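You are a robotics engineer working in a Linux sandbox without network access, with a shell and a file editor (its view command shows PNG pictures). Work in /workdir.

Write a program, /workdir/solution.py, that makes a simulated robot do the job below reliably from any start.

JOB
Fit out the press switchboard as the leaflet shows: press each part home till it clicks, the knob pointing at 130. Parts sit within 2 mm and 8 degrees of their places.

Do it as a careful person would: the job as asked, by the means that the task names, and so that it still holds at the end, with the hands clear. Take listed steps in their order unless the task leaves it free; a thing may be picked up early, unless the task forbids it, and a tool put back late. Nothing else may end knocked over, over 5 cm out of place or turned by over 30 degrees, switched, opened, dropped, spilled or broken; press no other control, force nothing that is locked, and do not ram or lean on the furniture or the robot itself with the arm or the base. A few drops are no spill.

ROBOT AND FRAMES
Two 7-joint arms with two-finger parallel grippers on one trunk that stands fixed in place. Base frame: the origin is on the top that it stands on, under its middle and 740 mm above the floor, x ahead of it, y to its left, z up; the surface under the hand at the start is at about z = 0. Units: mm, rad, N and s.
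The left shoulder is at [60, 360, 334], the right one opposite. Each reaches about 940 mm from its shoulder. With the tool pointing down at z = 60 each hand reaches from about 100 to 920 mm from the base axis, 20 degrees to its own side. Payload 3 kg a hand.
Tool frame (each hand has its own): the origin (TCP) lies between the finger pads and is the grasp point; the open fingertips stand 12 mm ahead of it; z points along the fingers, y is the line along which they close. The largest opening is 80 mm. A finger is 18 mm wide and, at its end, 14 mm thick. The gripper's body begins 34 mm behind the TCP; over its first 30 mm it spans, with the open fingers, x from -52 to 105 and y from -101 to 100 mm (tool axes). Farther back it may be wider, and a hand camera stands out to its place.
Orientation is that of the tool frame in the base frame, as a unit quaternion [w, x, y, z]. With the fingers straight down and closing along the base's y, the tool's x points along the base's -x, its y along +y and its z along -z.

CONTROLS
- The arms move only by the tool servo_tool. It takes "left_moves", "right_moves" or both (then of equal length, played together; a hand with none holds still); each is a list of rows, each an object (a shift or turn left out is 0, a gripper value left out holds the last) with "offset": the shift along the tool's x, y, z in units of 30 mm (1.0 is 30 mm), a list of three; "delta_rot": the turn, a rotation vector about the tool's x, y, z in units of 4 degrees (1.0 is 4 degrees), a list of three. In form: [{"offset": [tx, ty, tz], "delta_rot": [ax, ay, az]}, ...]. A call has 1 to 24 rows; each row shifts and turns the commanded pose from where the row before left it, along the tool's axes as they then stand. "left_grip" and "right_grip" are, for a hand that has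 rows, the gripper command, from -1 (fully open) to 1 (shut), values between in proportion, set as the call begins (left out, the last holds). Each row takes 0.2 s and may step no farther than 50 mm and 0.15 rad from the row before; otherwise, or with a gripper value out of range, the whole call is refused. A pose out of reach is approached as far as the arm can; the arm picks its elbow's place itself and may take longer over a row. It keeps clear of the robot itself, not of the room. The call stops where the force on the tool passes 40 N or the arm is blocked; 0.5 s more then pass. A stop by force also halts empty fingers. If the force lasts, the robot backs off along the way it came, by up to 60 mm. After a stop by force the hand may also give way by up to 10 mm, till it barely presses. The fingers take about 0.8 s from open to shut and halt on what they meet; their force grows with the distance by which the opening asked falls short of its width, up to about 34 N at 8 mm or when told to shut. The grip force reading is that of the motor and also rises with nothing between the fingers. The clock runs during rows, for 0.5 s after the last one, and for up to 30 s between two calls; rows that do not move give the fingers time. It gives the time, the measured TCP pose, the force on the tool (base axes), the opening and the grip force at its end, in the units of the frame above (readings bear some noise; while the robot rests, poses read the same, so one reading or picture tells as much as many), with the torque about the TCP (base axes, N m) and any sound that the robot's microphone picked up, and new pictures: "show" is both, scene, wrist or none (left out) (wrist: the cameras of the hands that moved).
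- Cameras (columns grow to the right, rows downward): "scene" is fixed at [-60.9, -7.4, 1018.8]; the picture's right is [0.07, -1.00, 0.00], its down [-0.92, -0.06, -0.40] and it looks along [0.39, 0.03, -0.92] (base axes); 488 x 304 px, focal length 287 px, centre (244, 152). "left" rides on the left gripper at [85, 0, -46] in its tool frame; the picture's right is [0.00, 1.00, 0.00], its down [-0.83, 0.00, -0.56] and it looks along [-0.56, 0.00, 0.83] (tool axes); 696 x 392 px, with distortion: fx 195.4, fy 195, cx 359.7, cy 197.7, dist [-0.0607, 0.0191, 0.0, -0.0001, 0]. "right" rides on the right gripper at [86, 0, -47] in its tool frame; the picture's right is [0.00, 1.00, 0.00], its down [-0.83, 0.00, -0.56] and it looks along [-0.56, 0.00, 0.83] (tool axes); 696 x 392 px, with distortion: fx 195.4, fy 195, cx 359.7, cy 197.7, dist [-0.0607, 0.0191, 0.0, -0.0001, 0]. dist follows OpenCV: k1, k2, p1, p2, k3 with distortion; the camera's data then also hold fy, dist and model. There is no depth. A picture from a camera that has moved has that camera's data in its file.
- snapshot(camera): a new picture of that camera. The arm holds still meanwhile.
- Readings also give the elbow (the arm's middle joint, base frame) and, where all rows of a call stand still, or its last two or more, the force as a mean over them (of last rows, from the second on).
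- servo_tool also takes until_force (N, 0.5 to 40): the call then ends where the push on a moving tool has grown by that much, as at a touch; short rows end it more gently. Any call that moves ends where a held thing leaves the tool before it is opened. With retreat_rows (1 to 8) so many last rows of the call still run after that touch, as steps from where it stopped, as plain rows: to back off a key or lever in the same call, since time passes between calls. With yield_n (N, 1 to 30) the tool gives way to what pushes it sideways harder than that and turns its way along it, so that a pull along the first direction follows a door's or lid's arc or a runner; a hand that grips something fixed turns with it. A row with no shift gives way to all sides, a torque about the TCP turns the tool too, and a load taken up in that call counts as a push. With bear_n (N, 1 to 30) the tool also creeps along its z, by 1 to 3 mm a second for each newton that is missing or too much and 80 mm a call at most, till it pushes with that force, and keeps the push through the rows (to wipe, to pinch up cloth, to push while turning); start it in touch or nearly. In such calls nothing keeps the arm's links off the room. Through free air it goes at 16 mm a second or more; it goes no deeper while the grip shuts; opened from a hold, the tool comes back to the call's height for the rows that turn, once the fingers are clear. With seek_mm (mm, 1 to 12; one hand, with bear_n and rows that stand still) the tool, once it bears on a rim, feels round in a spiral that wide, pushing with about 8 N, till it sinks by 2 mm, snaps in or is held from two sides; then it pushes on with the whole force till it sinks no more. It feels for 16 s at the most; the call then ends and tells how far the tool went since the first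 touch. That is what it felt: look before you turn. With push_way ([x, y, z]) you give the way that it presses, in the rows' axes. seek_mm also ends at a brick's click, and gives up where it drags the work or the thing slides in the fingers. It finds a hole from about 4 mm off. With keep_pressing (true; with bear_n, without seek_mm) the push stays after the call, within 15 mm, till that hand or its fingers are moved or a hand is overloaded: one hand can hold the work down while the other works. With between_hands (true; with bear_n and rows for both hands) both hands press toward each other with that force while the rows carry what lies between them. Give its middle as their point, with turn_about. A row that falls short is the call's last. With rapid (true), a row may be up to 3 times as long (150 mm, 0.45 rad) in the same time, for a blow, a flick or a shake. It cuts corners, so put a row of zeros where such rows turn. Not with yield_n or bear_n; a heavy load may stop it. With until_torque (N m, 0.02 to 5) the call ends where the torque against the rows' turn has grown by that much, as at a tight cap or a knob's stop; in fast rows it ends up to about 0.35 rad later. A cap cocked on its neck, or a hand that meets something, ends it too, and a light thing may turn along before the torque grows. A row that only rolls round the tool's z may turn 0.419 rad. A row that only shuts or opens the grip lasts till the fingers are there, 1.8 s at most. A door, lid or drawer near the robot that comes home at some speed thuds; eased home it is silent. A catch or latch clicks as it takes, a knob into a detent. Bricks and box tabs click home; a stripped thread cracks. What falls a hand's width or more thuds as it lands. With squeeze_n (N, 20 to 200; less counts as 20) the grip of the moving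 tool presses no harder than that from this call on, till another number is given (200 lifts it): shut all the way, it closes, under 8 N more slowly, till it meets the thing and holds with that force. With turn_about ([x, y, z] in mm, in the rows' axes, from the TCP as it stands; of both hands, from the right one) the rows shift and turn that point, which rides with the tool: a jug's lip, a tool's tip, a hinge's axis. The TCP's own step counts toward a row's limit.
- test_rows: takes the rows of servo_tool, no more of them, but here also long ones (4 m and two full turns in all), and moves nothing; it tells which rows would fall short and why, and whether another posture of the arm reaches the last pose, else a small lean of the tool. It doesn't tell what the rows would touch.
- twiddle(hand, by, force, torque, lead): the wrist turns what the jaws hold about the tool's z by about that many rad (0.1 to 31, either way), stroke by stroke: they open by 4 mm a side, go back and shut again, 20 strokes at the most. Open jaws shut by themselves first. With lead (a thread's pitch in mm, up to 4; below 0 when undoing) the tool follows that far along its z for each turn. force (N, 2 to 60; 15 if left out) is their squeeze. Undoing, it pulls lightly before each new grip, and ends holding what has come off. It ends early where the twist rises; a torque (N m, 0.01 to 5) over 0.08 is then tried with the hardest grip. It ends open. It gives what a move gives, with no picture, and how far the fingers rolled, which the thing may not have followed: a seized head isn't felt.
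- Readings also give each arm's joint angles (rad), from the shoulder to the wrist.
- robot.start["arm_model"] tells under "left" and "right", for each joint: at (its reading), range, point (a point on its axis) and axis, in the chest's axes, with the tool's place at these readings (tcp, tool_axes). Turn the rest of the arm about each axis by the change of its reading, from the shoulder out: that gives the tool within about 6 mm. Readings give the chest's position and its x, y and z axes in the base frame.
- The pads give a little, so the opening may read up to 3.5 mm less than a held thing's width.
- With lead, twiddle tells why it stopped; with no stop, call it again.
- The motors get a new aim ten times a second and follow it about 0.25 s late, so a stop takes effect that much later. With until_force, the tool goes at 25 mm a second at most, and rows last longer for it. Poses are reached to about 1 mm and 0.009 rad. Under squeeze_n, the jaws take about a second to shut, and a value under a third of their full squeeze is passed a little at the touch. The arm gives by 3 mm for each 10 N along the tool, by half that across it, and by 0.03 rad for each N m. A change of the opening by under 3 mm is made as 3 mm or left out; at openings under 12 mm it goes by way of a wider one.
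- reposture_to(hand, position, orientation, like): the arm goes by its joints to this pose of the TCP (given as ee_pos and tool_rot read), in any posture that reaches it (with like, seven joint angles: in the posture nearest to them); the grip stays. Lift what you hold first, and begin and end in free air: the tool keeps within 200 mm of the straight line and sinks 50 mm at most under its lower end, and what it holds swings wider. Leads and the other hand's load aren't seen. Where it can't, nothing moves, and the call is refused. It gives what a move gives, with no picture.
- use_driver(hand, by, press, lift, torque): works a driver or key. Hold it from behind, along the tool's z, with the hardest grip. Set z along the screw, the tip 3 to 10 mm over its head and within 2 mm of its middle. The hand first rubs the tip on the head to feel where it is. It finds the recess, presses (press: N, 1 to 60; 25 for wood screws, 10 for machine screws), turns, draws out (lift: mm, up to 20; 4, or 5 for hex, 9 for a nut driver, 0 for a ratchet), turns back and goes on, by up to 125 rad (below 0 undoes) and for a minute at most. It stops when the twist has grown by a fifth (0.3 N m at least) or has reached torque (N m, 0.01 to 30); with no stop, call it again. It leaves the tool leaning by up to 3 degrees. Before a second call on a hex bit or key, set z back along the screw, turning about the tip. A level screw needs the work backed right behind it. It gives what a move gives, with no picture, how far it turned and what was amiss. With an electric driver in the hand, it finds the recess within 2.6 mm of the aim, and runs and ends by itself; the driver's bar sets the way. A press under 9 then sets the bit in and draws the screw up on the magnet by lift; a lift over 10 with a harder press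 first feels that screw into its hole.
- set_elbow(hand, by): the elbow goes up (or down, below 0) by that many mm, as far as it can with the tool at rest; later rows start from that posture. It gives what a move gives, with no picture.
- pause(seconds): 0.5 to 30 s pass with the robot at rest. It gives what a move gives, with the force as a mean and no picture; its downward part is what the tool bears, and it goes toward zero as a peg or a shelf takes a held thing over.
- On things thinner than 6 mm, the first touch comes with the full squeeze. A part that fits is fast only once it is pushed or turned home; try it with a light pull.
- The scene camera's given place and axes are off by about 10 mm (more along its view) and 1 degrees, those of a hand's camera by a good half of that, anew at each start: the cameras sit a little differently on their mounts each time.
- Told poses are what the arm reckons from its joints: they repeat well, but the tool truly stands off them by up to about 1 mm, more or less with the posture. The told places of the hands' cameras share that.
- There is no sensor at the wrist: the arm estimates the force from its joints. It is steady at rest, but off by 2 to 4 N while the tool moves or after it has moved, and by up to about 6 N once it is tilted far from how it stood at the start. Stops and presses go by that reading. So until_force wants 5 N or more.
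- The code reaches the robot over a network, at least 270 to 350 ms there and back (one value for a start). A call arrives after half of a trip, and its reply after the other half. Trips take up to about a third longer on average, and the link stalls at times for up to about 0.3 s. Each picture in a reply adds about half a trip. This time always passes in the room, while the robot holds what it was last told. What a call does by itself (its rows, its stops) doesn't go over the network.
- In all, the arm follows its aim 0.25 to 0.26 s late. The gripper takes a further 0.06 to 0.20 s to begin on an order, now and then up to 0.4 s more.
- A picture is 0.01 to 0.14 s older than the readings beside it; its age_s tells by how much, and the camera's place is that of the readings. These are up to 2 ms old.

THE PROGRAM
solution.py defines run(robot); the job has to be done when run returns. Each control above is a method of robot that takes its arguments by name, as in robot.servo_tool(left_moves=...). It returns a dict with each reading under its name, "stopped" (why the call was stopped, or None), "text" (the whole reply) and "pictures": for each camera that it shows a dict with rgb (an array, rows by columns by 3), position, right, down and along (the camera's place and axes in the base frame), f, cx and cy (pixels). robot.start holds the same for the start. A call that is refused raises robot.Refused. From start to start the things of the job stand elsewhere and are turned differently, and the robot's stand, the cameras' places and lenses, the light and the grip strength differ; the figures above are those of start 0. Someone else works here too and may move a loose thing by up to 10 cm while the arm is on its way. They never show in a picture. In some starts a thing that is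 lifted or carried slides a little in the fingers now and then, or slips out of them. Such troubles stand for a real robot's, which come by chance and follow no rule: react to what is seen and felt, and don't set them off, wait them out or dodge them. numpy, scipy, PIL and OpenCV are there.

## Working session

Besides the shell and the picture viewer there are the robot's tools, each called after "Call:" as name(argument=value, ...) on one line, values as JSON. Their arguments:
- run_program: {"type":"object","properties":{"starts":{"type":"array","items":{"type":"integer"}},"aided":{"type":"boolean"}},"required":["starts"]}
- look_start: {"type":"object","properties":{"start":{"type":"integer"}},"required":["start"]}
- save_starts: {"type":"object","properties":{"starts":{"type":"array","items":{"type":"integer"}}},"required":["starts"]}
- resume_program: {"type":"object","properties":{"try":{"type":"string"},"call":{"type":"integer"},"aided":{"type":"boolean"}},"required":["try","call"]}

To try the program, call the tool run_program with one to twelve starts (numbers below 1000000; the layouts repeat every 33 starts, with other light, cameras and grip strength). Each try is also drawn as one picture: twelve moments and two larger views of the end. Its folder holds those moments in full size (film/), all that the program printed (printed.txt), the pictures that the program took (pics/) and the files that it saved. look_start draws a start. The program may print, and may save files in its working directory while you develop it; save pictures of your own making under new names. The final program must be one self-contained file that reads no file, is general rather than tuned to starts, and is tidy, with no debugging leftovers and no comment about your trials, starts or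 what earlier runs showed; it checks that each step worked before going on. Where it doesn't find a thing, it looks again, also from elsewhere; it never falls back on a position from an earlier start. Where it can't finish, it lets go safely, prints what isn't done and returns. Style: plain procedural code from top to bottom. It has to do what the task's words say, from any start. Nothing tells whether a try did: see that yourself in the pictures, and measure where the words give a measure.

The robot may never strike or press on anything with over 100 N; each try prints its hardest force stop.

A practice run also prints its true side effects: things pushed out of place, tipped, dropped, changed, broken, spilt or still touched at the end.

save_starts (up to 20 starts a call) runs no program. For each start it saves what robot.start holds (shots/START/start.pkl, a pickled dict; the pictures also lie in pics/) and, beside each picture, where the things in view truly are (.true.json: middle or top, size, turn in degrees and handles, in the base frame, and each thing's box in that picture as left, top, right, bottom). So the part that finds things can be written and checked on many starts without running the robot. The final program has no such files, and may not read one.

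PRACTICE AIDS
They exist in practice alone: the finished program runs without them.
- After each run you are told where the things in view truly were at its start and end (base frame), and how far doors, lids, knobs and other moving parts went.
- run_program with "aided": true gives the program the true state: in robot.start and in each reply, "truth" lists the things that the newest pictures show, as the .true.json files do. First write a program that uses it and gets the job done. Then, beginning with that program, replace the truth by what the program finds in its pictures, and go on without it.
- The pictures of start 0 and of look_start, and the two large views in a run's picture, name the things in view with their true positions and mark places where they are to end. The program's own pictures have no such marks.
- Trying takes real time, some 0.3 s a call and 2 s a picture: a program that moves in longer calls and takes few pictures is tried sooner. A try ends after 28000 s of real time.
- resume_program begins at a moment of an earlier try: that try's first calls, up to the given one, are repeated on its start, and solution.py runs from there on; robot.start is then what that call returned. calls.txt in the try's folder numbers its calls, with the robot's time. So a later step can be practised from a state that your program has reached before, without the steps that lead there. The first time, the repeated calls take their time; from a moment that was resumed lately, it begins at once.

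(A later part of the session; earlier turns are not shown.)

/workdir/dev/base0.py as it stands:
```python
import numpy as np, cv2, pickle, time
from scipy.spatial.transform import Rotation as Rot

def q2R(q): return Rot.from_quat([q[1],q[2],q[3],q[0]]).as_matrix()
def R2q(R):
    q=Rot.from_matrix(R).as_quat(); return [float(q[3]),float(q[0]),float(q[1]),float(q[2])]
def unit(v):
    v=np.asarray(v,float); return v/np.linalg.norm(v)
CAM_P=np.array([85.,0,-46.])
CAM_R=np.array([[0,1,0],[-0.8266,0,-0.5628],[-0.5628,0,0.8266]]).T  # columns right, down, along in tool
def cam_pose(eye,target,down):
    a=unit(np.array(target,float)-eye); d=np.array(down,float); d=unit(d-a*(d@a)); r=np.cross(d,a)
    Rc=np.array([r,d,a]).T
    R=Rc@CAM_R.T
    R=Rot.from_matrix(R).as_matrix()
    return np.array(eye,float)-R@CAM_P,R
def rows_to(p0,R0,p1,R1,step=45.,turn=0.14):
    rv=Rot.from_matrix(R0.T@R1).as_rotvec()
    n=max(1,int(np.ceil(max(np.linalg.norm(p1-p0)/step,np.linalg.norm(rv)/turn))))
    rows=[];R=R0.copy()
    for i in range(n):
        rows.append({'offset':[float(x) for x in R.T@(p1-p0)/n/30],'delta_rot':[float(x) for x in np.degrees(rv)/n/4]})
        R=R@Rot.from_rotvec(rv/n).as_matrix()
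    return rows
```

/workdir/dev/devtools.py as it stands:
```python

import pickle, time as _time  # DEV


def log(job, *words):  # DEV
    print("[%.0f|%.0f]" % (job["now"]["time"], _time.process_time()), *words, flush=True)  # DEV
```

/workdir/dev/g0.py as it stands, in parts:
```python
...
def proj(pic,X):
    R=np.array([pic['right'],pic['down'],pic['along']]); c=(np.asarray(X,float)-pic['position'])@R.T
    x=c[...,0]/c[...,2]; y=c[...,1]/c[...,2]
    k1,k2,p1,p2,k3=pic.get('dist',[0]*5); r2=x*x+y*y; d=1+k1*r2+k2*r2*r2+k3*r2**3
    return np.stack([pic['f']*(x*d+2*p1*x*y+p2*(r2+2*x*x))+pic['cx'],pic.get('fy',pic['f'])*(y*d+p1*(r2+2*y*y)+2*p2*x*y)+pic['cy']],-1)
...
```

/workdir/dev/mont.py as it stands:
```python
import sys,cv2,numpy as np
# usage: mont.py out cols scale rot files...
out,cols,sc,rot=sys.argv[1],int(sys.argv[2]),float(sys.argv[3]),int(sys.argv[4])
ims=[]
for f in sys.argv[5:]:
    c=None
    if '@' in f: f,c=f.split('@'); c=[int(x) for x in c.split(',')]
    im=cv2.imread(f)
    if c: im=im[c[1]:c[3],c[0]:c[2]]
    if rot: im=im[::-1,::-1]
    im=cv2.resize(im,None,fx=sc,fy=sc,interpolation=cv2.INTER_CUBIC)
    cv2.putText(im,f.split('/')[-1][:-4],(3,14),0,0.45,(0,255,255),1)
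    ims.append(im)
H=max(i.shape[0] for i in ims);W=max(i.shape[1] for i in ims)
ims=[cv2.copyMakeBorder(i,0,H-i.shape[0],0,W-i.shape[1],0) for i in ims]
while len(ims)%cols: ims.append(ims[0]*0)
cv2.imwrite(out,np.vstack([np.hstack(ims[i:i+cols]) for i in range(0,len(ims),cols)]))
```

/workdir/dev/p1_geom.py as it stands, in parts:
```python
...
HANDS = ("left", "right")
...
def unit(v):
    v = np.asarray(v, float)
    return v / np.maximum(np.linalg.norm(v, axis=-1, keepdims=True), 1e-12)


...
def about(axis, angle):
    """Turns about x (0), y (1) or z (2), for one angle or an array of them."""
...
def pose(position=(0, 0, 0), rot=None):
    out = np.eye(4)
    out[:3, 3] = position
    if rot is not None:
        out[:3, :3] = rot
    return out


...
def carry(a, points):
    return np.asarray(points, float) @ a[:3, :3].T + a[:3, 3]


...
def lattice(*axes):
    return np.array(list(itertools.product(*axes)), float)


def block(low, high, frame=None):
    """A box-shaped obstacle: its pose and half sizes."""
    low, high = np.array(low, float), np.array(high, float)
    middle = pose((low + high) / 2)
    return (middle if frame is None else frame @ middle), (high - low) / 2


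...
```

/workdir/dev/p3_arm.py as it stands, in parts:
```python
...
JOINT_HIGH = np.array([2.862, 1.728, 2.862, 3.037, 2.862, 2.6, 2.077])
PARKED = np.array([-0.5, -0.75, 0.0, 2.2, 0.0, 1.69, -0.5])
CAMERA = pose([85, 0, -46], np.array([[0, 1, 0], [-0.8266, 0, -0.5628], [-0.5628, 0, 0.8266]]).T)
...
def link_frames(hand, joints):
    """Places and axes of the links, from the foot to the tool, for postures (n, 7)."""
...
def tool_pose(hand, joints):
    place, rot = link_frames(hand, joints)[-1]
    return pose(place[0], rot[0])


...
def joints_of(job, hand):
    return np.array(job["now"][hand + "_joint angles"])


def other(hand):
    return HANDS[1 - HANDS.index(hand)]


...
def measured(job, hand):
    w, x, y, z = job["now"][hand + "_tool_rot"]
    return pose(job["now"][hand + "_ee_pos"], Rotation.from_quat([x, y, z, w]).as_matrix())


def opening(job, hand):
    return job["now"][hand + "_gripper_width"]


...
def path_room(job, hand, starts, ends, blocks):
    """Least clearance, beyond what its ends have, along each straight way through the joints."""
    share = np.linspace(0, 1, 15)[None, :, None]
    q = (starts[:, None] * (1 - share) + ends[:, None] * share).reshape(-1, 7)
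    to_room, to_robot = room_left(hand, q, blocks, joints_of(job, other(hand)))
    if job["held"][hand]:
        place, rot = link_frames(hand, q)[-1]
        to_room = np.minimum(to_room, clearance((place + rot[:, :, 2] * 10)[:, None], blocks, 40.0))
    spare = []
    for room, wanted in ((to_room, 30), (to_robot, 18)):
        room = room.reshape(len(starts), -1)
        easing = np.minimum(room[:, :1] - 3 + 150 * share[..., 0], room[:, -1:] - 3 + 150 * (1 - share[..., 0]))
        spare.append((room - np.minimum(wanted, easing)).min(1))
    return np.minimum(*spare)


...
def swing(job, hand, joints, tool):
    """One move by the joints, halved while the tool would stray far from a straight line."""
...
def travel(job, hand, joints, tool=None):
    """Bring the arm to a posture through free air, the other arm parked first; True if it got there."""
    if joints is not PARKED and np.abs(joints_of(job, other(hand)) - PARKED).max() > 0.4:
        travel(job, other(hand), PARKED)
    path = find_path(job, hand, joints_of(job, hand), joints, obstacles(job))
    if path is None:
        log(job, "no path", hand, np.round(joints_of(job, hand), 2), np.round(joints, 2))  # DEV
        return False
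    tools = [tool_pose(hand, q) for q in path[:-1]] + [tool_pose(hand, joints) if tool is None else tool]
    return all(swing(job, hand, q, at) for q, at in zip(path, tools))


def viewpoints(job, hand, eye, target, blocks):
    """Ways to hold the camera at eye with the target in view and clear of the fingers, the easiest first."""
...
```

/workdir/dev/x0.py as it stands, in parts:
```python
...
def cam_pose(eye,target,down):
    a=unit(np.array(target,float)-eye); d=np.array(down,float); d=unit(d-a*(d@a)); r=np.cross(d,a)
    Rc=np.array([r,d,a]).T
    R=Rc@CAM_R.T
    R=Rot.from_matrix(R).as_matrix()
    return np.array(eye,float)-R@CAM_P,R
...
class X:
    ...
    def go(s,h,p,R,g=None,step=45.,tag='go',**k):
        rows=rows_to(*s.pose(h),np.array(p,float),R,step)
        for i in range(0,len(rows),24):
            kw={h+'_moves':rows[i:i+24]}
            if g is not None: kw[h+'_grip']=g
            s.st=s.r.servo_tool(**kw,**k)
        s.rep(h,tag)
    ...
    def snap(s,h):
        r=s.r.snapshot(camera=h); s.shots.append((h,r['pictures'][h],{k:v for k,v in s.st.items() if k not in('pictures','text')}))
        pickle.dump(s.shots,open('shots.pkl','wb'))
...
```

View /workdir/tmp/a.png

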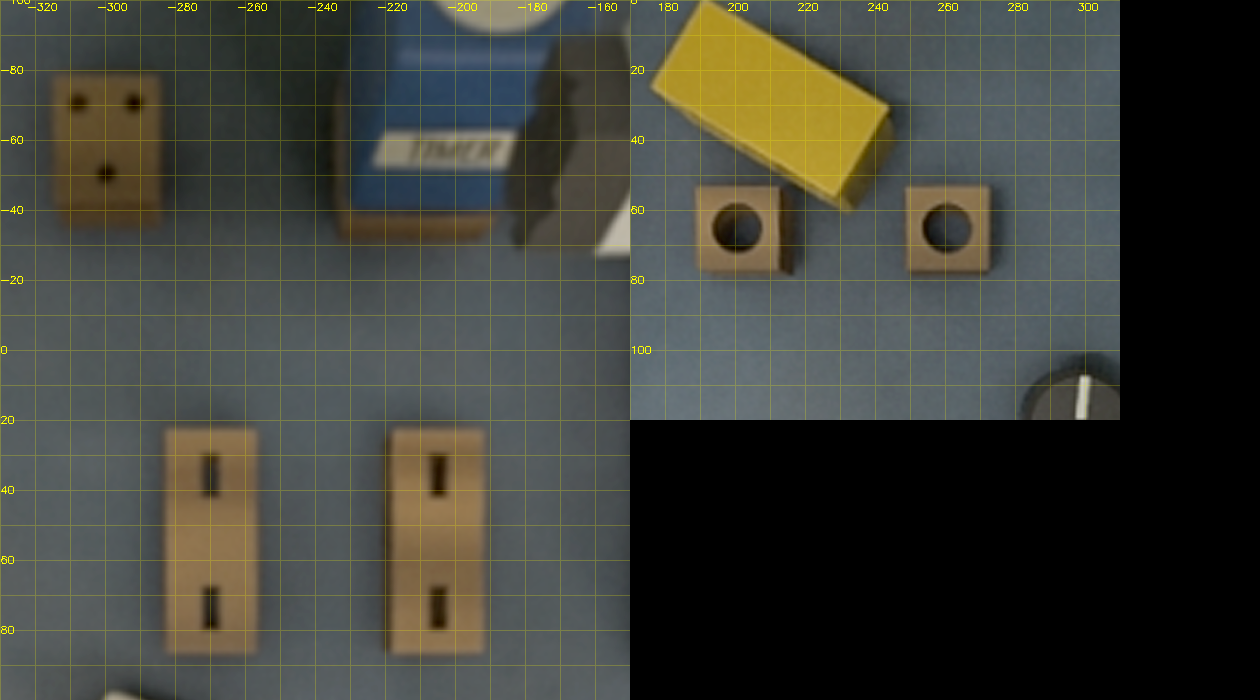

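```bash
cd /workdir; cat > dev/p2_models.py <<'EOF'

# ---------------------------------------------------------------- shapes

def solid(points, colour):
    """A convex solid of one colour."""
    hull = ConvexHull(points)
    points = np.asarray(points, float)[hull.vertices]
    middle = (points.min(0) + points.max(0)) / 2
    return {"points": points, "planes": np.unique(hull.equations.round(5), axis=0), "colour": colour,
            "middle": middle, "radius": np.linalg.norm(points - middle, axis=1).max()}


def box(x, y, z0, z1, colour, at=(0, 0), edge=0.0):
    """A box of x by y between two heights, its edges rounded by edge."""
    core = lattice((edge - x / 2, x / 2 - edge), (edge - y / 2, y / 2 - edge), (z0 + edge, z1 - edge))
    bulge = unit([way for way in lattice(*[(-1, 0, 1)] * 3) if way.any()]) * edge * 1.03
    return solid((core[:, None] + bulge).reshape(-1, 3) + [*at, 0], colour)


def prism(outline, z0, z1, colour, at=(0, 0)):
    return solid([[x + at[0], y + at[1], z] for x, y in outline for z in (z0, z1)], colour)


def lathe(profile, colour, at=(0, 0), sides=24):
    """A round solid from (diameter, height) pairs."""
    angles = np.arange(sides) * 2 * np.pi / sides
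    grow = 2 / (1 + np.cos(np.pi / sides))
    return solid([[at[0] + grow * d / 2 * np.cos(a), at[1] + grow * d / 2 * np.sin(a), z]
                  for d, z in profile for a in angles], colour)


def bevelled(x, y, cut=3.5):
    return [(sx * (x / 2 - a), sy * (y / 2 - cut + a)) for sx in (-1, 1) for sy in (-1, 1) for a in (0, cut)]


def pins(places):
    return [lathe([(3.6, 0), (3.6, -9.5), (2.0, -11)], "brass", at, 8) for at in places]


def lamp(colour):
    return [lathe([(22, 0), (22, 14), (19.6, 16.8), (14, 18)], colour), lathe([(12, 0), (12, -10), (10, -11)], "brass")]


# Each part in its own frame: the origin on the face that it sits on, the axes those of the switchboard.
RELAY_PINS, TIMER_PINS = [(10, 8), (10, -8), (-10, 0)], [(12, 13), (12, -13), (-12, 6), (-12, -6)]
SHAPES = {
    "fuse": [box(60, 24, 0, 7, "white", edge=1.5), box(42, 14, 5, 26, "white", edge=2.5)]
    + [box(9.5, 2.2, -11, 0, "brass", (x, 0), 0.5) for x in (-19, 19)],
    "relay": [box(36, 30, 0, 42, "orange", edge=2), prism([(11, 0), (-8, 9), (-8, -9)], 41.5, 42.2, "white"),
              box(0.7, 24, 15, 25, "label", (-17.9, 0))] + pins(RELAY_PINS),
    "timer": [box(44, 44, 0, 56, "blue", edge=2), lathe([(36, 55.5), (36, 56.2)], "white"),
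              prism([(16, 0), (0, 3), (0, -3)], 56, 56.4, "red"), box(0.7, 36, 20, 30, "label", (-21.9, 0))]
    + pins(TIMER_PINS),
    "red lamp": lamp("red"),
    "green lamp": lamp("green"),
    "knob": [lathe([(32, 0), (32, 14), (30, 19.5)], "black"), box(13, 3, 19, 20, "white", (8, 0))],
    "cover": [box(29, 59, 0, 22, "yellow")]}

# The switchboard's frame lies on the table under its middle. The seats stand in the leaflet's order.
SEATS = [("fuse", (40, 62, 66)), ("fuse", (40, 112, 66)), ("relay", (45, -10, 66)), ("timer", (45, -92, 66)),
         ("red lamp", (-48, 112, 65)), ("green lamp", (-48, 62, 65)), ("knob", (-52, -10, 54)),
         ("cover", (-52, -92, 52))]
MAT_TOP, STAND_TOP, PANEL_TOP, SOCKET_TOP = 12.0, 26.0, 52.0, 66.0
STANDS = [(36, 30, (60, 300)), (44, 44, (60, 210)), (64, 26, (-55, 205)), (64, 26, (-55, 270)),
          (24, 24, (-65, -200)), (24, 24, (-65, -260))]
SLOTS = [(40 + x, y) for y in (62, 112) for x in (-19, 19)]
HOLES = [(45 + x, y - 10) for x, y in RELAY_PINS] + [(45 + x, y - 92) for x, y in TIMER_PINS]
PANEL = box(190, 280, MAT_TOP - 3, PANEL_TOP, "panel", edge=3)
FITTINGS = ([prism(bevelled(68, 28), PANEL_TOP, SOCKET_TOP, "white", (40, y)) for y in (62, 112)]
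            + [prism(bevelled(42, 36), PANEL_TOP, SOCKET_TOP, "brown", (45, -10)),
               prism(bevelled(50, 50), PANEL_TOP, SOCKET_TOP, "brown", (45, -92)),
               box(20, 50, PANEL_TOP, 66, "white", (-52, -92), 1),
               lathe([(6, PANEL_TOP), (6, 69)], "brass", (-52, -10))]
            + [lathe([(24, PANEL_TOP), (24, 65)], "panel", (-48, y)) for y in (62, 112)])
MARKS = ([box(10.5, 3, 65.5, 66.1, "hole", at) for at in SLOTS]
         + [lathe([(4.4, 65.5), (4.4, 66.1)], "hole", at, 10) for at in HOLES]
         + [lathe([(14, 64.5), (14, 65.1)], "hole", (-48, y)) for y in (62, 112)]
         + [lathe([(16, PANEL_TOP), (16, 54)], "brass", (-52, -10))]
         + [lathe([(8, 66), (8, 68)], "brass", (-52, y - 92), 12) for y in (-16, 0, 16)])
SWITCHBOARD = [PANEL] + FITTINGS + MARKS
UNDERLAY = [box(280, 760, 0, MAT_TOP, "mat")] + [box(x, y, MAT_TOP, STAND_TOP, "wood", at) for x, y, at in STANDS]


def bounds(shape, frame):
    return block(shape["points"].min(0), shape["points"].max(0), frame)


def part_blocks(kind, at):
    return [bounds(shape, at) for shape in SHAPES[kind] if np.ptp(shape["points"], axis=0).min() > 1.5]


def obstacles(job, without=None, hand=None):
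    """Blocks for the table, the wall, the camera's post and all that is known to stand on the table."""
    blocks = [block([-300, -1500, -60], [900, 1500, 0]), block([700, -1500, 0], [900, 1500, 1200]),
              block([-50, -35, 0], [70, 35, 130]), block([-70, -25, 0], [25, 25, 1100])]
    if job["board"] is None:
        return blocks + [block([150, -1500, 0], [700, 1500, 130]), block([590, -1500, 0], [700, 1500, 270])]
    board = job["board_for"].get(hand, job["board"])
    blocks += [bounds(shape, board) for shape in UNDERLAY + [PANEL] + FITTINGS]
    leaflet = board @ pose([142, 0, 0], about(1, np.radians(27)))
    blocks += [block([0, -480, 0], [60, 60, 300], leaflet), block([-160, 485, 0], [190, 840, 42], board)]
    blocks += job["clutter"]
    for part in job["parts"]:
        if part is not without and part["pose"] is not None and not part["held"]:
            blocks += part_blocks(part["kind"], part["pose"]) if part["exact"] else [
                block(part["pose"][:3, 3] - [32, 32, 30], part["pose"][:3, 3] + [32, 32, 35])]
    return blocks

EOF
cat > dev/collect.py <<'EOF'

def start_job(robot):
    job = {"robot": robot, "now": robot.start, "heard": [], "held": dict.fromkeys(HANDS), "board": None,
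           "board_for": {}, "parts": [], "clutter": [], "aim": {}}
    for hand in HANDS:
        job["aim"][hand] = measured(job, hand)
    return job

SHOTS = []
def shoot(job, hand, tag):
    r = job["robot"].snapshot(camera=hand)
    SHOTS.append(dict(hand=hand, tag=tag, pic=r["pictures"][hand], tool=measured(job, hand), width=opening(job, hand), truth=r["truth"]))
    return r["truth"]

def look(job, hand, eye, target, tag):
    for cost, q, tool in viewpoints(job, hand, np.array(eye, float), target, obstacles(job))[:3]:
        if travel(job, hand, q, tool):
            return shoot(job, hand, tag)
    log(job, "no view", hand, tag, eye)

def run(robot):
    job = start_job(robot)
    travel(job, "left", PARKED)
    truth = look(job, "right", [300, -220, 450], [365, -220, 0], "first")
    b = [t for t in truth if t["name"] in ("press switchboard", "electrical parts board")][0]["centre"]
    job["board"] = B = pose([b[0], b[1], 0])
    job["clutter"] = [block([110, 200, 0], [380, 470, 125], B)]
    things = {}
    def add(truth):
        for t in truth or []:
            if any(k in t["name"] for k in ("fuse", "relay", "timer", "lamp", "knob", "cover")):
                things[tuple(t["centre"])] = t
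        job["parts"] = [dict(kind=t["name"], pose=pose(c), exact=False, held=False) for c, t in things.items()]
    add(truth)
    for hand, s in (("right", -1), ("left", 1)):
        views = [([-40, 250 * s, 300], [-20, 220 * s, 0]), ([0, 130 * s, 220], [20, 10 * s, 60]), ([-110, 0, 220], [10, 0, 60]),
                 ([90, 20 * s, 230], [20, 20, 60]), ([0, -120 * s, 230], [20, 0, 60])]
        for i, (eye, target) in enumerate(views):
            add(look(job, hand, carry(B, eye), carry(B, target), "survey" if i == 0 else "calib"))
        for c, t in list(things.items()):
            c = np.array(c)
            best = "left" if c[1] > 0 or (c[1] > -250 and c[0] < 250) else "right"
            if best != hand:
                continue
            ways = []
            blocks = obstacles(job)
            for a in np.arange(8) * np.pi / 4:
                eye = c + 160 * np.array([np.cos(a) * 0.57, np.sin(a) * 0.57, 0.82])
                w = viewpoints(job, hand, eye, c, blocks)
                if w:
                    ways.append((w[0][0], a, w[0][1], w[0][2]))
            taken = []
            for cost, a, q, tool in sorted(ways, key=lambda w: w[0]):
                if len(taken) < 3 and all(np.cos(a - t_) < 0.1 for t_ in taken) and travel(job, hand, q, tool):
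                    taken.append(a); shoot(job, hand, (t["name"], tuple(c)))
            log(job, t["name"], c, hand, len(ways), np.round(np.degrees(taken)))
    pickle.dump(SHOTS, open("shots.pkl", "wb"))
EOF
cat dev/p1_geom.py dev/devtools.py dev/p2_models.py dev/p3_arm.py dev/collect.py > solution.py; python3 -c "import solution"
```

```text
(no output)
```

Call:
run_program(starts=[10], aided=true)

```text
start 10: the program ran to its end; ended at 185 s after 104 calls; force stops 1, the hardest at 40 N; side effects: none; picture: runs/007_start10/film.png
truly, at the start (base frame, mm): fuse carrier middle [419.0, -269.0, 35.0], turned -154.0 degrees; fuse carrier middle [204.0, -537.0, 19.0], turned 162.0 degrees; heater relay middle [443.0, -91.0, 27.0], turned 91.0 degrees; press timer middle [202.0, -395.0, 29.0], turned -180.0 degrees; red pilot lamp middle [145.0, -864.0, 11.0], turned -138.0 degrees; green pilot lamp middle [262.0, -658.0, 23.0], turned 50.0 degrees; heat knob middle [313.0, -880.0, 10.0], turned -61.0 degrees; terminal cover middle [347.0, -733.0, 23.0], turned -153.0 degrees; blue work shorts middle [626.0, -130.0, 33.0], its own corners (two of the hem, then the upper outer ends) [[574.0, -122.0, 1.0], [579.0, -239.0, 1.0], [687.0, -253.0, 3.0], [714.0, -104.0, 3.0]], the middle of its top edge [643.0, -208.0, 1.0], 18% lying open; green tray middle [380.0, 192.0, 20.0], turned -90.0 degrees
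truly, at the end (base frame, mm): fuse carrier middle [419.0, -269.0, 35.0], turned -154.0 degrees; fuse carrier middle [204.0, -537.0, 19.0], turned 162.0 degrees; heater relay middle [424.0, -130.0, 27.0], turned -166.0 degrees; press timer middle [202.0, -395.0, 29.0], turned -180.0 degrees; red pilot lamp middle [145.0, -864.0, 11.0], turned -138.0 degrees; green pilot lamp middle [262.0, -658.0, 23.0], turned 50.0 degrees; heat knob middle [313.0, -880.0, 10.0], turned -61.0 degrees; terminal cover middle [347.0, -733.0, 23.0], turned -153.0 degrees; press switchboard middle [365.0, -470.0, 41.0], turned -90.0 degrees; electrical parts board middle [365.0, -470.0, 13.0], turned -90.0 degrees; switchboard leaflet middle [628.0, -719.0, 133.0], turned -91.0 degrees; blue work shorts middle [626.0, -130.0, 33.0], its own corners (two of the hem, then the upper outer ends) [[574.0, -122.0, 1.0], [579.0, -239.0, 1.0], [687.0, -253.0, 3.0], [714.0, -104.0, 3.0]], the middle of its top edge [643.0, -208.0, 1.0], 18% lying open
[44|1] fuse carrier [ 419. -269.   35.] right 8 [ 45. 135. 225.]
[66|2] swing differs right [-0.03 -0.31 -0.65  2.04  0.69  1.24  0.4 ] [-0.052, -0.229, -0.721, 2.084, 0.675, 1.258, 0.414] stopped (right hand): the force on the tool passed its limit at 40 N (the readings are from after the stop); the commanded pose is now the measured one
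[68|2] swing differs right [ 0.48  0.02 -0.93  2.42  1.61  0.43 -0.68] [-0.049, -0.23, -0.721, 2.087, 0.684, 1.253, 0.405] stopped (right hand): the arm was blocked; the commanded pose is now the measured one
[73|2] fuse carrier [ 204. -537.   19.] right 8 [225. 315.  45.]
[92|2] heater relay [443. -91.  27.] right 7 [ 45. 225. 315.]
[98|3] swing differs right [ 2.28  0.05 -1.57  1.69  0.4   1.12 -2.38] [2.255, 0.11, -1.62, 1.906, 0.403, 1.145, -2.3] stopped (right hand): the arm was blocked (hand on something outside); the commanded pose is now the measured one
[103|3] refused right [ 2.01 -0.29 -1.47  2.38 -0.1   1.39 -1.74] [ 1.96 -0.77 -1.59  2.92 -0.99  1.42 -0.51] it found no way there; nothing moved
[110|3] press timer [ 202. -395.   29.] right 6 [315. 225.]
[124|4] red pilot lamp [ 145. -864.   11.] right 8 [135.  45. 315.]
[138|4] green pilot lamp [ 262. -658.   23.] right 8 [315.  45. 225.]
[150|4] heat knob [ 313. -880.   10.] right 8 [ 90.   0. 180.]
[163|5] terminal cover [ 347. -733.   23.] right 8 [225. 135. 315.]
[163|5] swing differs right [-0.5  -0.75  0.    2.2   0.    1.69 -0.5 ] [-0.592, -0.332, 0.03, 2.21, -0.204, 1.452, -0.913] stopped (right hand): the arm was blocked; the commanded pose is now the measured one
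[172|5] swing differs right [-0.5  -0.75  0.    2.2   0.    1.69 -0.5 ] [-0.59, -0.34, 0.03, 2.215, -0.195, 1.466, -0.897] stopped (right hand): the arm was blocked (hand on something outside); the commanded pose is now the measured one
[175|5] swing differs right [-0.5  -0.75  0.    2.2   0.    1.69 -0.5 ] [-0.588, -0.353, 0.031, 2.225, -0.183, 1.482, -0.876] stopped (right hand): the arm was blocked; the commanded pose is now the measured one
[177|5] refused left [0.89 0.81 0.24 1.52 0.92 0.34 0.76] [ 1.23  0.95  0.02  1.15 -0.17  0.63  2.  ] it found no way there; nothing moved
[177|5] no view left calib [ 255. -470.  220.]
[184|5] no view left calib [ 365. -590.  230.]
```

```bash
cd /workdir; cut -c1-330 $(ls -d runs/* | tail -1)/printed.txt | head -40
```

```text
[44|1] fuse carrier [ 419. -269.   35.] right 8 [ 45. 135. 225.]
[66|2] swing differs right [-0.03 -0.31 -0.65  2.04  0.69  1.24  0.4 ] [-0.052, -0.229, -0.721, 2.084, 0.675, 1.258, 0.414] stopped (right hand): the force on the tool passed its limit at 40 N (the readings are from after the stop); the commanded pose is now the measured one
[68|2] swing differs right [ 0.48  0.02 -0.93  2.42  1.61  0.43 -0.68] [-0.049, -0.23, -0.721, 2.087, 0.684, 1.253, 0.405] stopped (right hand): the arm was blocked; the commanded pose is now the measured one
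[73|2] fuse carrier [ 204. -537.   19.] right 8 [225. 315.  45.]
[92|2] heater relay [443. -91.  27.] right 7 [ 45. 225. 315.]
[98|3] swing differs right [ 2.28  0.05 -1.57  1.69  0.4   1.12 -2.38] [2.255, 0.11, -1.62, 1.906, 0.403, 1.145, -2.3] stopped (right hand): the arm was blocked (hand on something outside); the commanded pose is now the measured one
[103|3] refused right [ 2.01 -0.29 -1.47  2.38 -0.1   1.39 -1.74] [ 1.96 -0.77 -1.59  2.92 -0.99  1.42 -0.51] it found no way there; nothing moved
[110|3] press timer [ 202. -395.   29.] right 6 [315. 225.]
[124|4] red pilot lamp [ 145. -864.   11.] right 8 [135.  45. 315.]
[138|4] green pilot lamp [ 262. -658.   23.] right 8 [315.  45. 225.]
[150|4] heat knob [ 313. -880.   10.] right 8 [ 90.   0. 180.]
[163|5] terminal cover [ 347. -733.   23.] right 8 [225. 135. 315.]
[163|5] swing differs right [-0.5  -0.75  0.    2.2   0.    1.69 -0.5 ] [-0.592, -0.332, 0.03, 2.21, -0.204, 1.452, -0.913] stopped (right hand): the arm was blocked; the commanded pose is now the measured one
[172|5] swing differs right [-0.5  -0.75  0.    2.2   0.    1.69 -0.5 ] [-0.59, -0.34, 0.03, 2.215, -0.195, 1.466, -0.897] stopped (right hand): the arm was blocked (hand on something outside); the commanded pose is now the measured one
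[175|5] swing differs right [-0.5  -0.75  0.    2.2   0.    1.69 -0.5 ] [-0.588, -0.353, 0.031, 2.225, -0.183, 1.482, -0.876] stopped (right hand): the arm was blocked; the commanded pose is now the measured one
[177|5] refused left [0.89 0.81 0.24 1.52 0.92 0.34 0.76] [ 1.23  0.95  0.02  1.15 -0.17  0.63  2.  ] it found no way there; nothing moved
[177|5] no view left calib [ 255. -470.  220.]
[184|5] no view left calib [ 365. -590.  230.]
```

View /workdir/runs/007_start10/film.png

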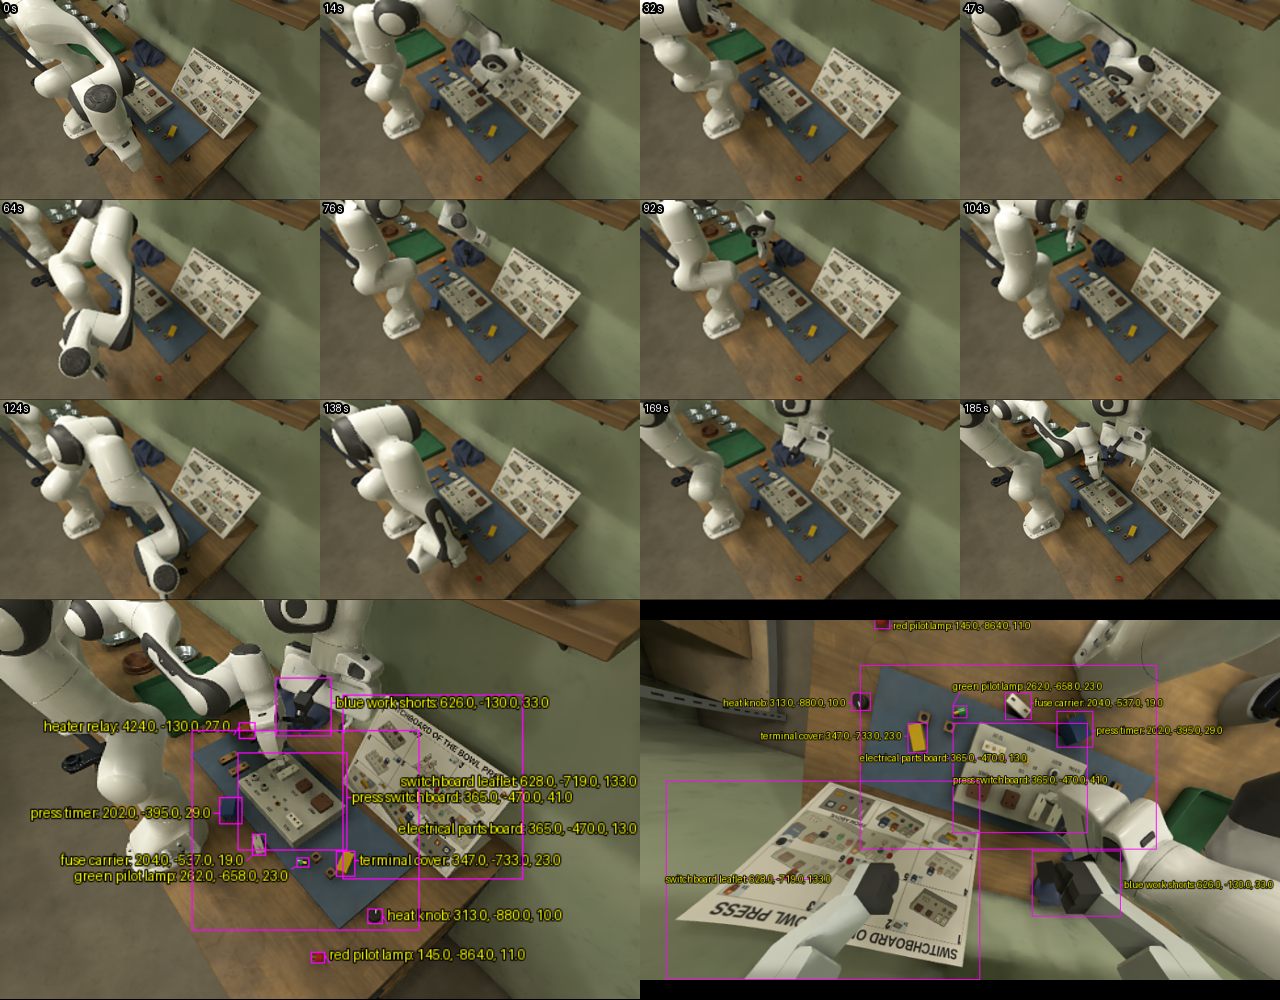

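```bash
cd /workdir
cat > tmp/t.py <<'EOF'
exec(open('dev/p1_geom.py').read()+open('dev/p3_arm.py').read())
np.set_printoptions(suppress=True,precision=0,linewidth=200)
for q in ([-0.052, -0.229, -0.721, 2.084, 0.675, 1.258, 0.414],[2.255, 0.11, -1.62, 1.906, 0.403, 1.145, -2.3],[-0.592, -0.332, 0.03, 2.21, -0.204, 1.452, -0.913]):
    print([p[0] for p,r in link_frames('right',np.array(q))[3:]])
EOF
python3 tmp/t.py
```

```text
[array([  46., -414.,  656.]), array([ 333., -677.,  606.]), array([ 333., -677.,  606.]), array([ 492., -647.,  450.])]
[array([ 104., -284.,  649.]), array([422., -57., 603.]), array([422., -57., 603.]), array([488.,  40., 411.])]
[array([  41., -344.,  660.]), array([ 371., -553.,  622.]), array([ 371., -553.,  622.]), array([ 390., -614.,  407.])]
```

```bash
cd /workdir; cp dev/x0.py solution.py; cat >> solution.py <<'EOF'
def run(robot):
    x=X(robot)
    x.go('left',[380,420,300],D); x.go('right',[330,-600,300],D); x.go('right',[380,-360,300],D)
    x.go('right',*cam_pose([330,-360,300],[330,500,350],[0,0,1])); x.snap('right')
    x.go('right',*cam_pose([430,-360,200],[430,500,250],[0,0,1])); x.snap('right')
    x.go('right',*cam_pose([400,-300,250],[0,0,150],[0,0,1])); x.snap('right')
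    x.go('right',[380,-360,300],D)
    x.go('right',*cam_pose([330,-360,300],[330,-900,350],[0,0,1])); x.snap('right')
    x.go('right',*cam_pose([430,-500,330],[430,-1000,380],[0,0,1])); x.snap('right')
    x.go('right',*cam_pose([330,-500,300],[900,-500,450],[0,0,1])); x.snap('right')
EOF
```

```text
(no output)
```

Call:
run_program(starts=[23], aided=true)

```text
start 23: the program ran to its end; ended at 36 s after 16 calls; force stops 0; side effects: none; picture: runs/008_start23/film.png
truly, at the start (base frame, mm): fuse carrier middle [273.0, -120.0, 24.0], turned -150.0 degrees; fuse carrier middle [418.0, -269.0, 24.0], turned 176.0 degrees; heater relay middle [200.0, -169.0, 27.0], turned 116.0 degrees; press timer middle [190.0, -304.0, 34.0], turned 161.0 degrees; red pilot lamp middle [249.0, -772.0, 23.0], turned 75.0 degrees; green pilot lamp middle [156.0, -674.0, 11.0], turned 13.0 degrees; heat knob middle [186.0, -810.0, 22.0], turned 87.0 degrees; terminal cover middle [400.0, -672.0, 23.0], turned 9.0 degrees; blue work shorts middle [576.0, -131.0, 33.0], its own corners (two of the hem, then the upper outer ends) [[524.0, -122.0, 1.0], [529.0, -239.0, 1.0], [637.0, -253.0, 3.0], [664.0, -104.0, 3.0]], the middle of its top edge [592.0, -209.0, 1.0], 18% lying open
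truly, at the end (base frame, mm): fuse carrier middle [273.0, -120.0, 24.0], turned -150.0 degrees; fuse carrier middle [418.0, -269.0, 24.0], turned 176.0 degrees; heater relay middle [200.0, -169.0, 27.0], turned 116.0 degrees; press timer middle [190.0, -304.0, 34.0], turned 161.0 degrees; red pilot lamp middle [249.0, -772.0, 23.0], turned 75.0 degrees; green pilot lamp middle [156.0, -674.0, 11.0], turned 13.0 degrees; heat knob middle [186.0, -810.0, 22.0], turned 87.0 degrees; terminal cover middle [400.0, -672.0, 23.0], turned 9.0 degrees; pressed foil bowl middle [425.0, 458.0, 17.0], turned -90.0 degrees; wooden stacking cup middle [260.0, 540.0, 17.0], turned -90.0 degrees; press switchboard middle [315.0, -470.0, 41.0], turned -90.0 degrees; electrical parts board middle [315.0, -470.0, 13.0], turned -90.0 degrees; switchboard leaflet middle [579.0, -670.0, 133.0], turned -90.0 degrees; green tray middle [330.0, 192.0, 20.0], turned -90.0 degrees
go t 3.8 [380.1, 420.4, 299.6] F [-0.3, -0.5, -0.5] w 79.9 0.1 None {}
go t 6.3 [330.1, -599.2, 299.6] F [-2.7, 0.0, 0.4] w 79.9 0.0 None {}
go t 8.3 [378.8, -360.0, 301.8] F [-0.8, -0.5, 1.7] w 79.9 0.0 None {}
go t 11.7 [330.3, -277.1, 349.5] F [-0.5, 0.3, 1.1] w 79.9 0.0 None {}
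go t 13.8 [429.9, -276.9, 249.5] F [-2.9, 2.6, 0.8] w 79.9 0.0 None {}
go t 16.5 [325.6, -243.8, 275.9] F [0.7, 0.5, 0.1] w 79.9 0.0 None {}
go t 21.6 [380.0, -360.4, 300.4] F [-1.3, 1.7, 0.7] w 79.9 0.1 None {}
go t 26.1 [329.6, -440.8, 351.4] F [0.3, -0.8, -0.9] w 79.9 0.1 None {}
go t 28.8 [430.4, -582.0, 381.8] F [-2.1, -1.2, -0.3] w 79.9 0.0 None {}
go t 35.0 [401.3, -499.6, 364.3] F [-2.3, -0.7, 0.3] w 79.9 0.1 None {}
```

```bash
cd /workdir; P=$(ls -d runs/* | tail -1); python3 dev/mont.py tmp/a.png 2 1 1 $(ls $P/pics/*_right.png | tail -6); python3 -c "
import pickle
for h,p,s in pickle.load(open('$P/shots.pkl','rb')): print(p['position'],p['along'],p['right'])"
```

```text
[ 329.8 -361.6  300.4] [-0.003   0.9978  0.0665] [-1.     -0.0032  0.0028]
[ 428.9 -362.4  200.3] [0.0021 0.9983 0.058 ] [-1.      0.0018  0.0062]
[ 400.3 -301.5  251. ] [-0.7811  0.592  -0.1983] [-0.6051 -0.7961  0.007 ]
[ 329.  -358.2  300. ] [ 0.0052 -0.996   0.0897] [1.     0.0053 0.0012]
[ 429.6 -499.   330.1] [-0.     -0.9956  0.0943] [ 1.0e+00 -5.0e-04 -4.4e-03]
[ 327.2 -500.5  300.4] [0.9686 0.0042 0.2484] [-0.0021  1.     -0.0085]
```

View /workdir/tmp/a.png

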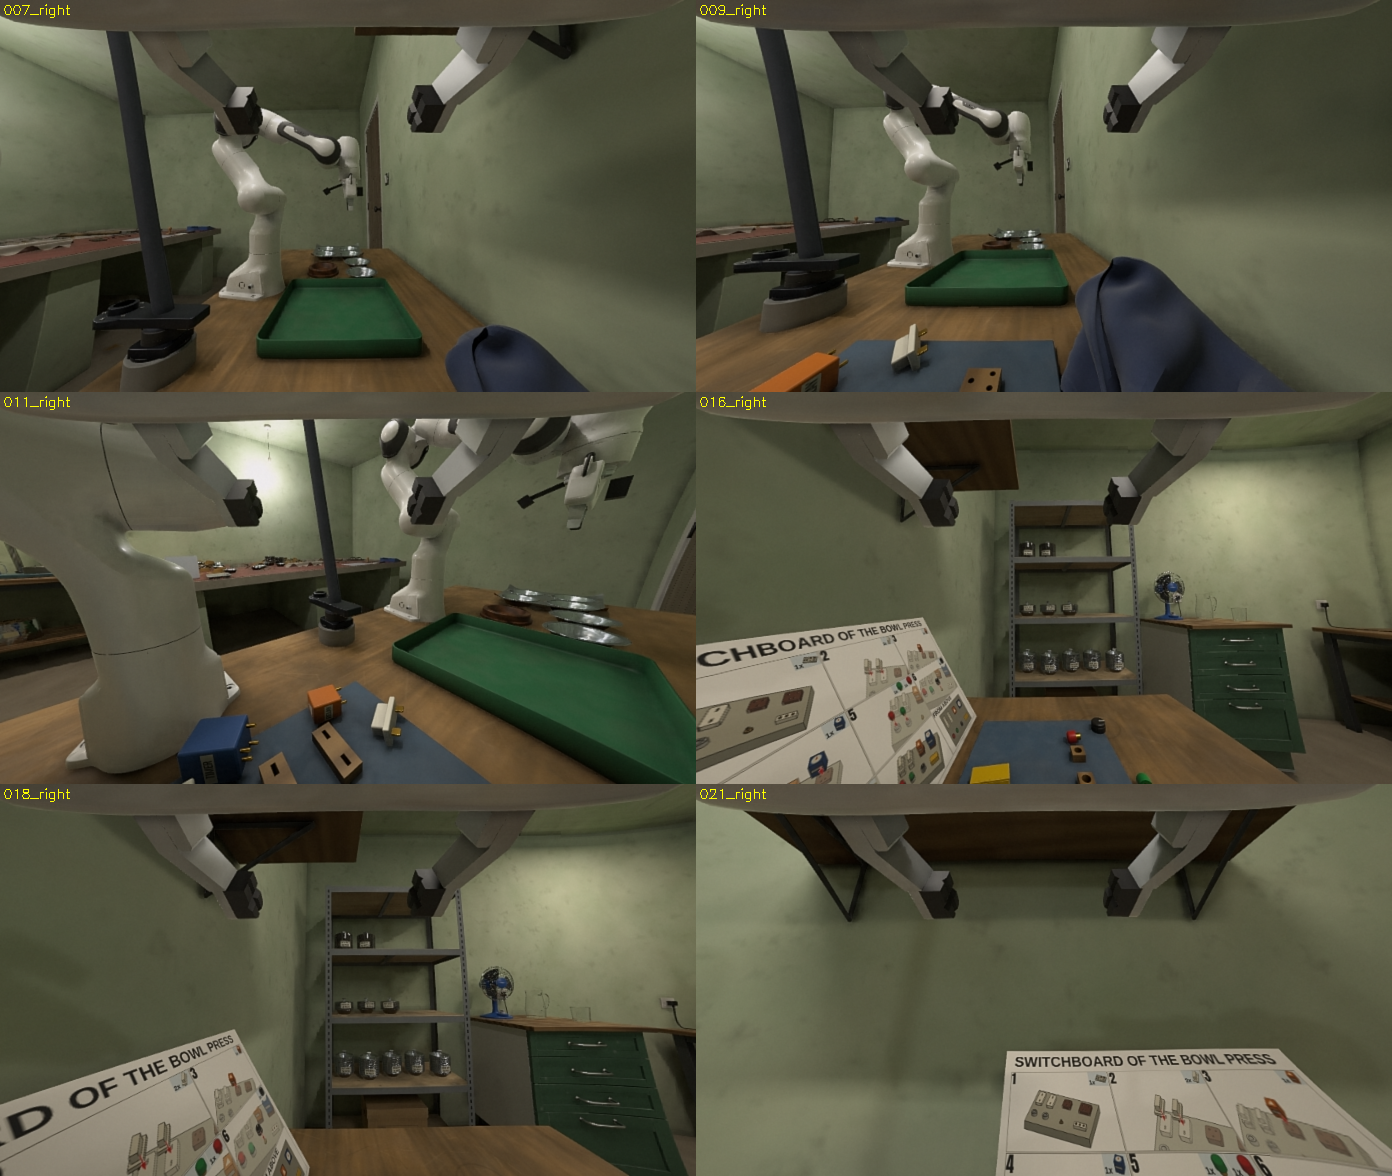

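```bash
cd /workdir; cat > tmp/t.py <<'EOF'
import sys; sys.path.insert(0,'/workdir/dev')
from g0 import *
from scipy.optimize import least_squares
S=[s[1] for s in pickle.load(open('runs/008_start23/shots.pkl','rb'))]
def tri(obs,x0,z=None):
    f=lambda X:np.concatenate([proj(S[i],X)-[695-u,391-v] for i,u,v in obs]+([[X[2]-z]] if z else []))
    r=least_squares(f,x0); print(np.round(r.x-[315,-470,0]),np.round(r.x),np.round(r.fun,1)); return r.x
a=tri([(3,322,97),(4,357,78)],[400,-1000,700])
tri([(0,355,35)],[400,100,700],a[2])
tri([(5,499,134),(3,205,129)],[700,-900,500])
tri([(5,153,136),(0,572,57)],[700,-100,500])
tri([(3,282,75),(4,312,40)],[450,-900,650])
print('pole')
tri([(0,162,307),(1,112,258),(2,336,210)],[0,0,100])
tri([(0,118,32),(2,308,28)],[0,0,600])
tri([(0,208,310),(1,161,258),(2,362,217)],[50,0,100])
print('leaflet top'); tri([(3,226,226),(4,235,247)],[650,-880,260]); 
print('shorts top');tri([(0,487,326),(1,425,258)],[520,-100,120])
EOF
python3 tmp/t.py
```

```text
[  60. -491.  673.] [ 375. -961.  673.] [-0.1 -0.1  0.1  0.1]
[ 58. 496. 673.] [373.  26. 673.] [-0. -0.  0.]
[ 350. -357.  511.] [ 665. -827.  511.] [ 0.  -0.8 -0.5  0.9]
[400. 398. 539.] [715. -72. 539.] [ 0.   1.8 -0.7 -1.1]
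[ 161. -373.  667.] [ 476. -843.  667.] [ 0.4  0.3 -0.3 -0.2]
pole
[-333.  490.   98.] [-18.  20.  98.] [ 1.8 -1.9 -1.5  1.6 -0.6  0.4]
[-615.  601.  762.] [-300.  131.  762.] [ 6.9 -9.7 -5.2 11.7]
[-243.  499.   93.] [72. 29. 93.] [ 0.3  0.5 -0.2  0.6  0.2 -1.5]
leaflet top
[ 311. -412.  259.] [ 626. -882.  259.] [-0.7  0.3  0.5 -0.2]
shorts top
[253. 415. 113.] [568. -55. 113.] [-1.3  1.3  1.3 -1.3]
```

```bash
cd /workdir; python3 - <<'EOF'
import re
s=open('dev/p2_models.py').read()
a=s.index('def obstacles'); b=s.index('    blocks += [bounds(shape, board)')
s=s[:a]+'''def obstacles(job, without=None, hand=None):
    """Blocks for the bench, the camera's post, the wall with its shelf and all that stands on the bench."""
    blocks = [block([-300, -1500, -60], [900, 1500, 0]), block([-110, -45, 0], [85, 45, 120]),
              block([-200, -25, 0], [10, 35, 1100])]
    if job["board"] is None:
        return blocks + [block([150, -1500, 0], [900, 1500, 130]), block([540, -1500, 0], [900, 1500, 270]),
                         block([670, -1500, 0], [900, 1500, 900]), block([360, -1500, 665], [900, 1500, 900])]
    board = job["board_for"].get(hand, job["board"])
    blocks += [block([355, -1500, 0], [500, 1500, 1200], board), block([50, -510, 665], [400, 510, 1000], board)]
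    bracket = board @ pose([150, 0, 667], about(1, np.radians(35)))
    blocks += [block([0, y - 30, -10], [280, y + 30, 100], bracket) for y in (-378, 378)]
'''+s[b:]
open('dev/p2_models.py','w').write(s)
s=open('dev/p3_arm.py').read()
s=s.replace('PARKED = np.array([-0.5, -0.75, 0.0, 2.2, 0.0, 1.69, -0.5])','PARKED = np.array([-1.1, -0.65, 0.0, 2.4, 0.0, 1.39, -0.8])')
s=s.replace('150 * share[..., 0]','60 * share[..., 0]').replace('150 * (1 - share[..., 0])','60 * (1 - share[..., 0])')
s=s.replace('''    if joints is not PARKED and np.abs(joints_of(job, other(hand)) - PARKED).max() > 0.4:
        travel(job, other(hand), PARKED)
''','''    if joints is not PARKED and np.abs(joints_of(job, other(hand)) - PARKED).max() > 0.4:
        travel(job, other(hand), PARKED)
''')
s=s.replace('''    return all(swing(job, hand, q, at) for q, at in zip(path, tools))
''','''    for q, at in zip(path, tools):
        before = joints_of(job, hand)
        if not swing(job, hand, q, at):
            if job["now"]["stopped"]:
                swing(job, hand, before, tool_pose(hand, before))
            return False
    return True
''')
open('dev/p3_arm.py','w').write(s)
EOF
cat dev/p1_geom.py dev/devtools.py dev/p2_models.py dev/p3_arm.py dev/collect.py > solution.py; python3 -c "import solution"
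```

```text
(no output)
```

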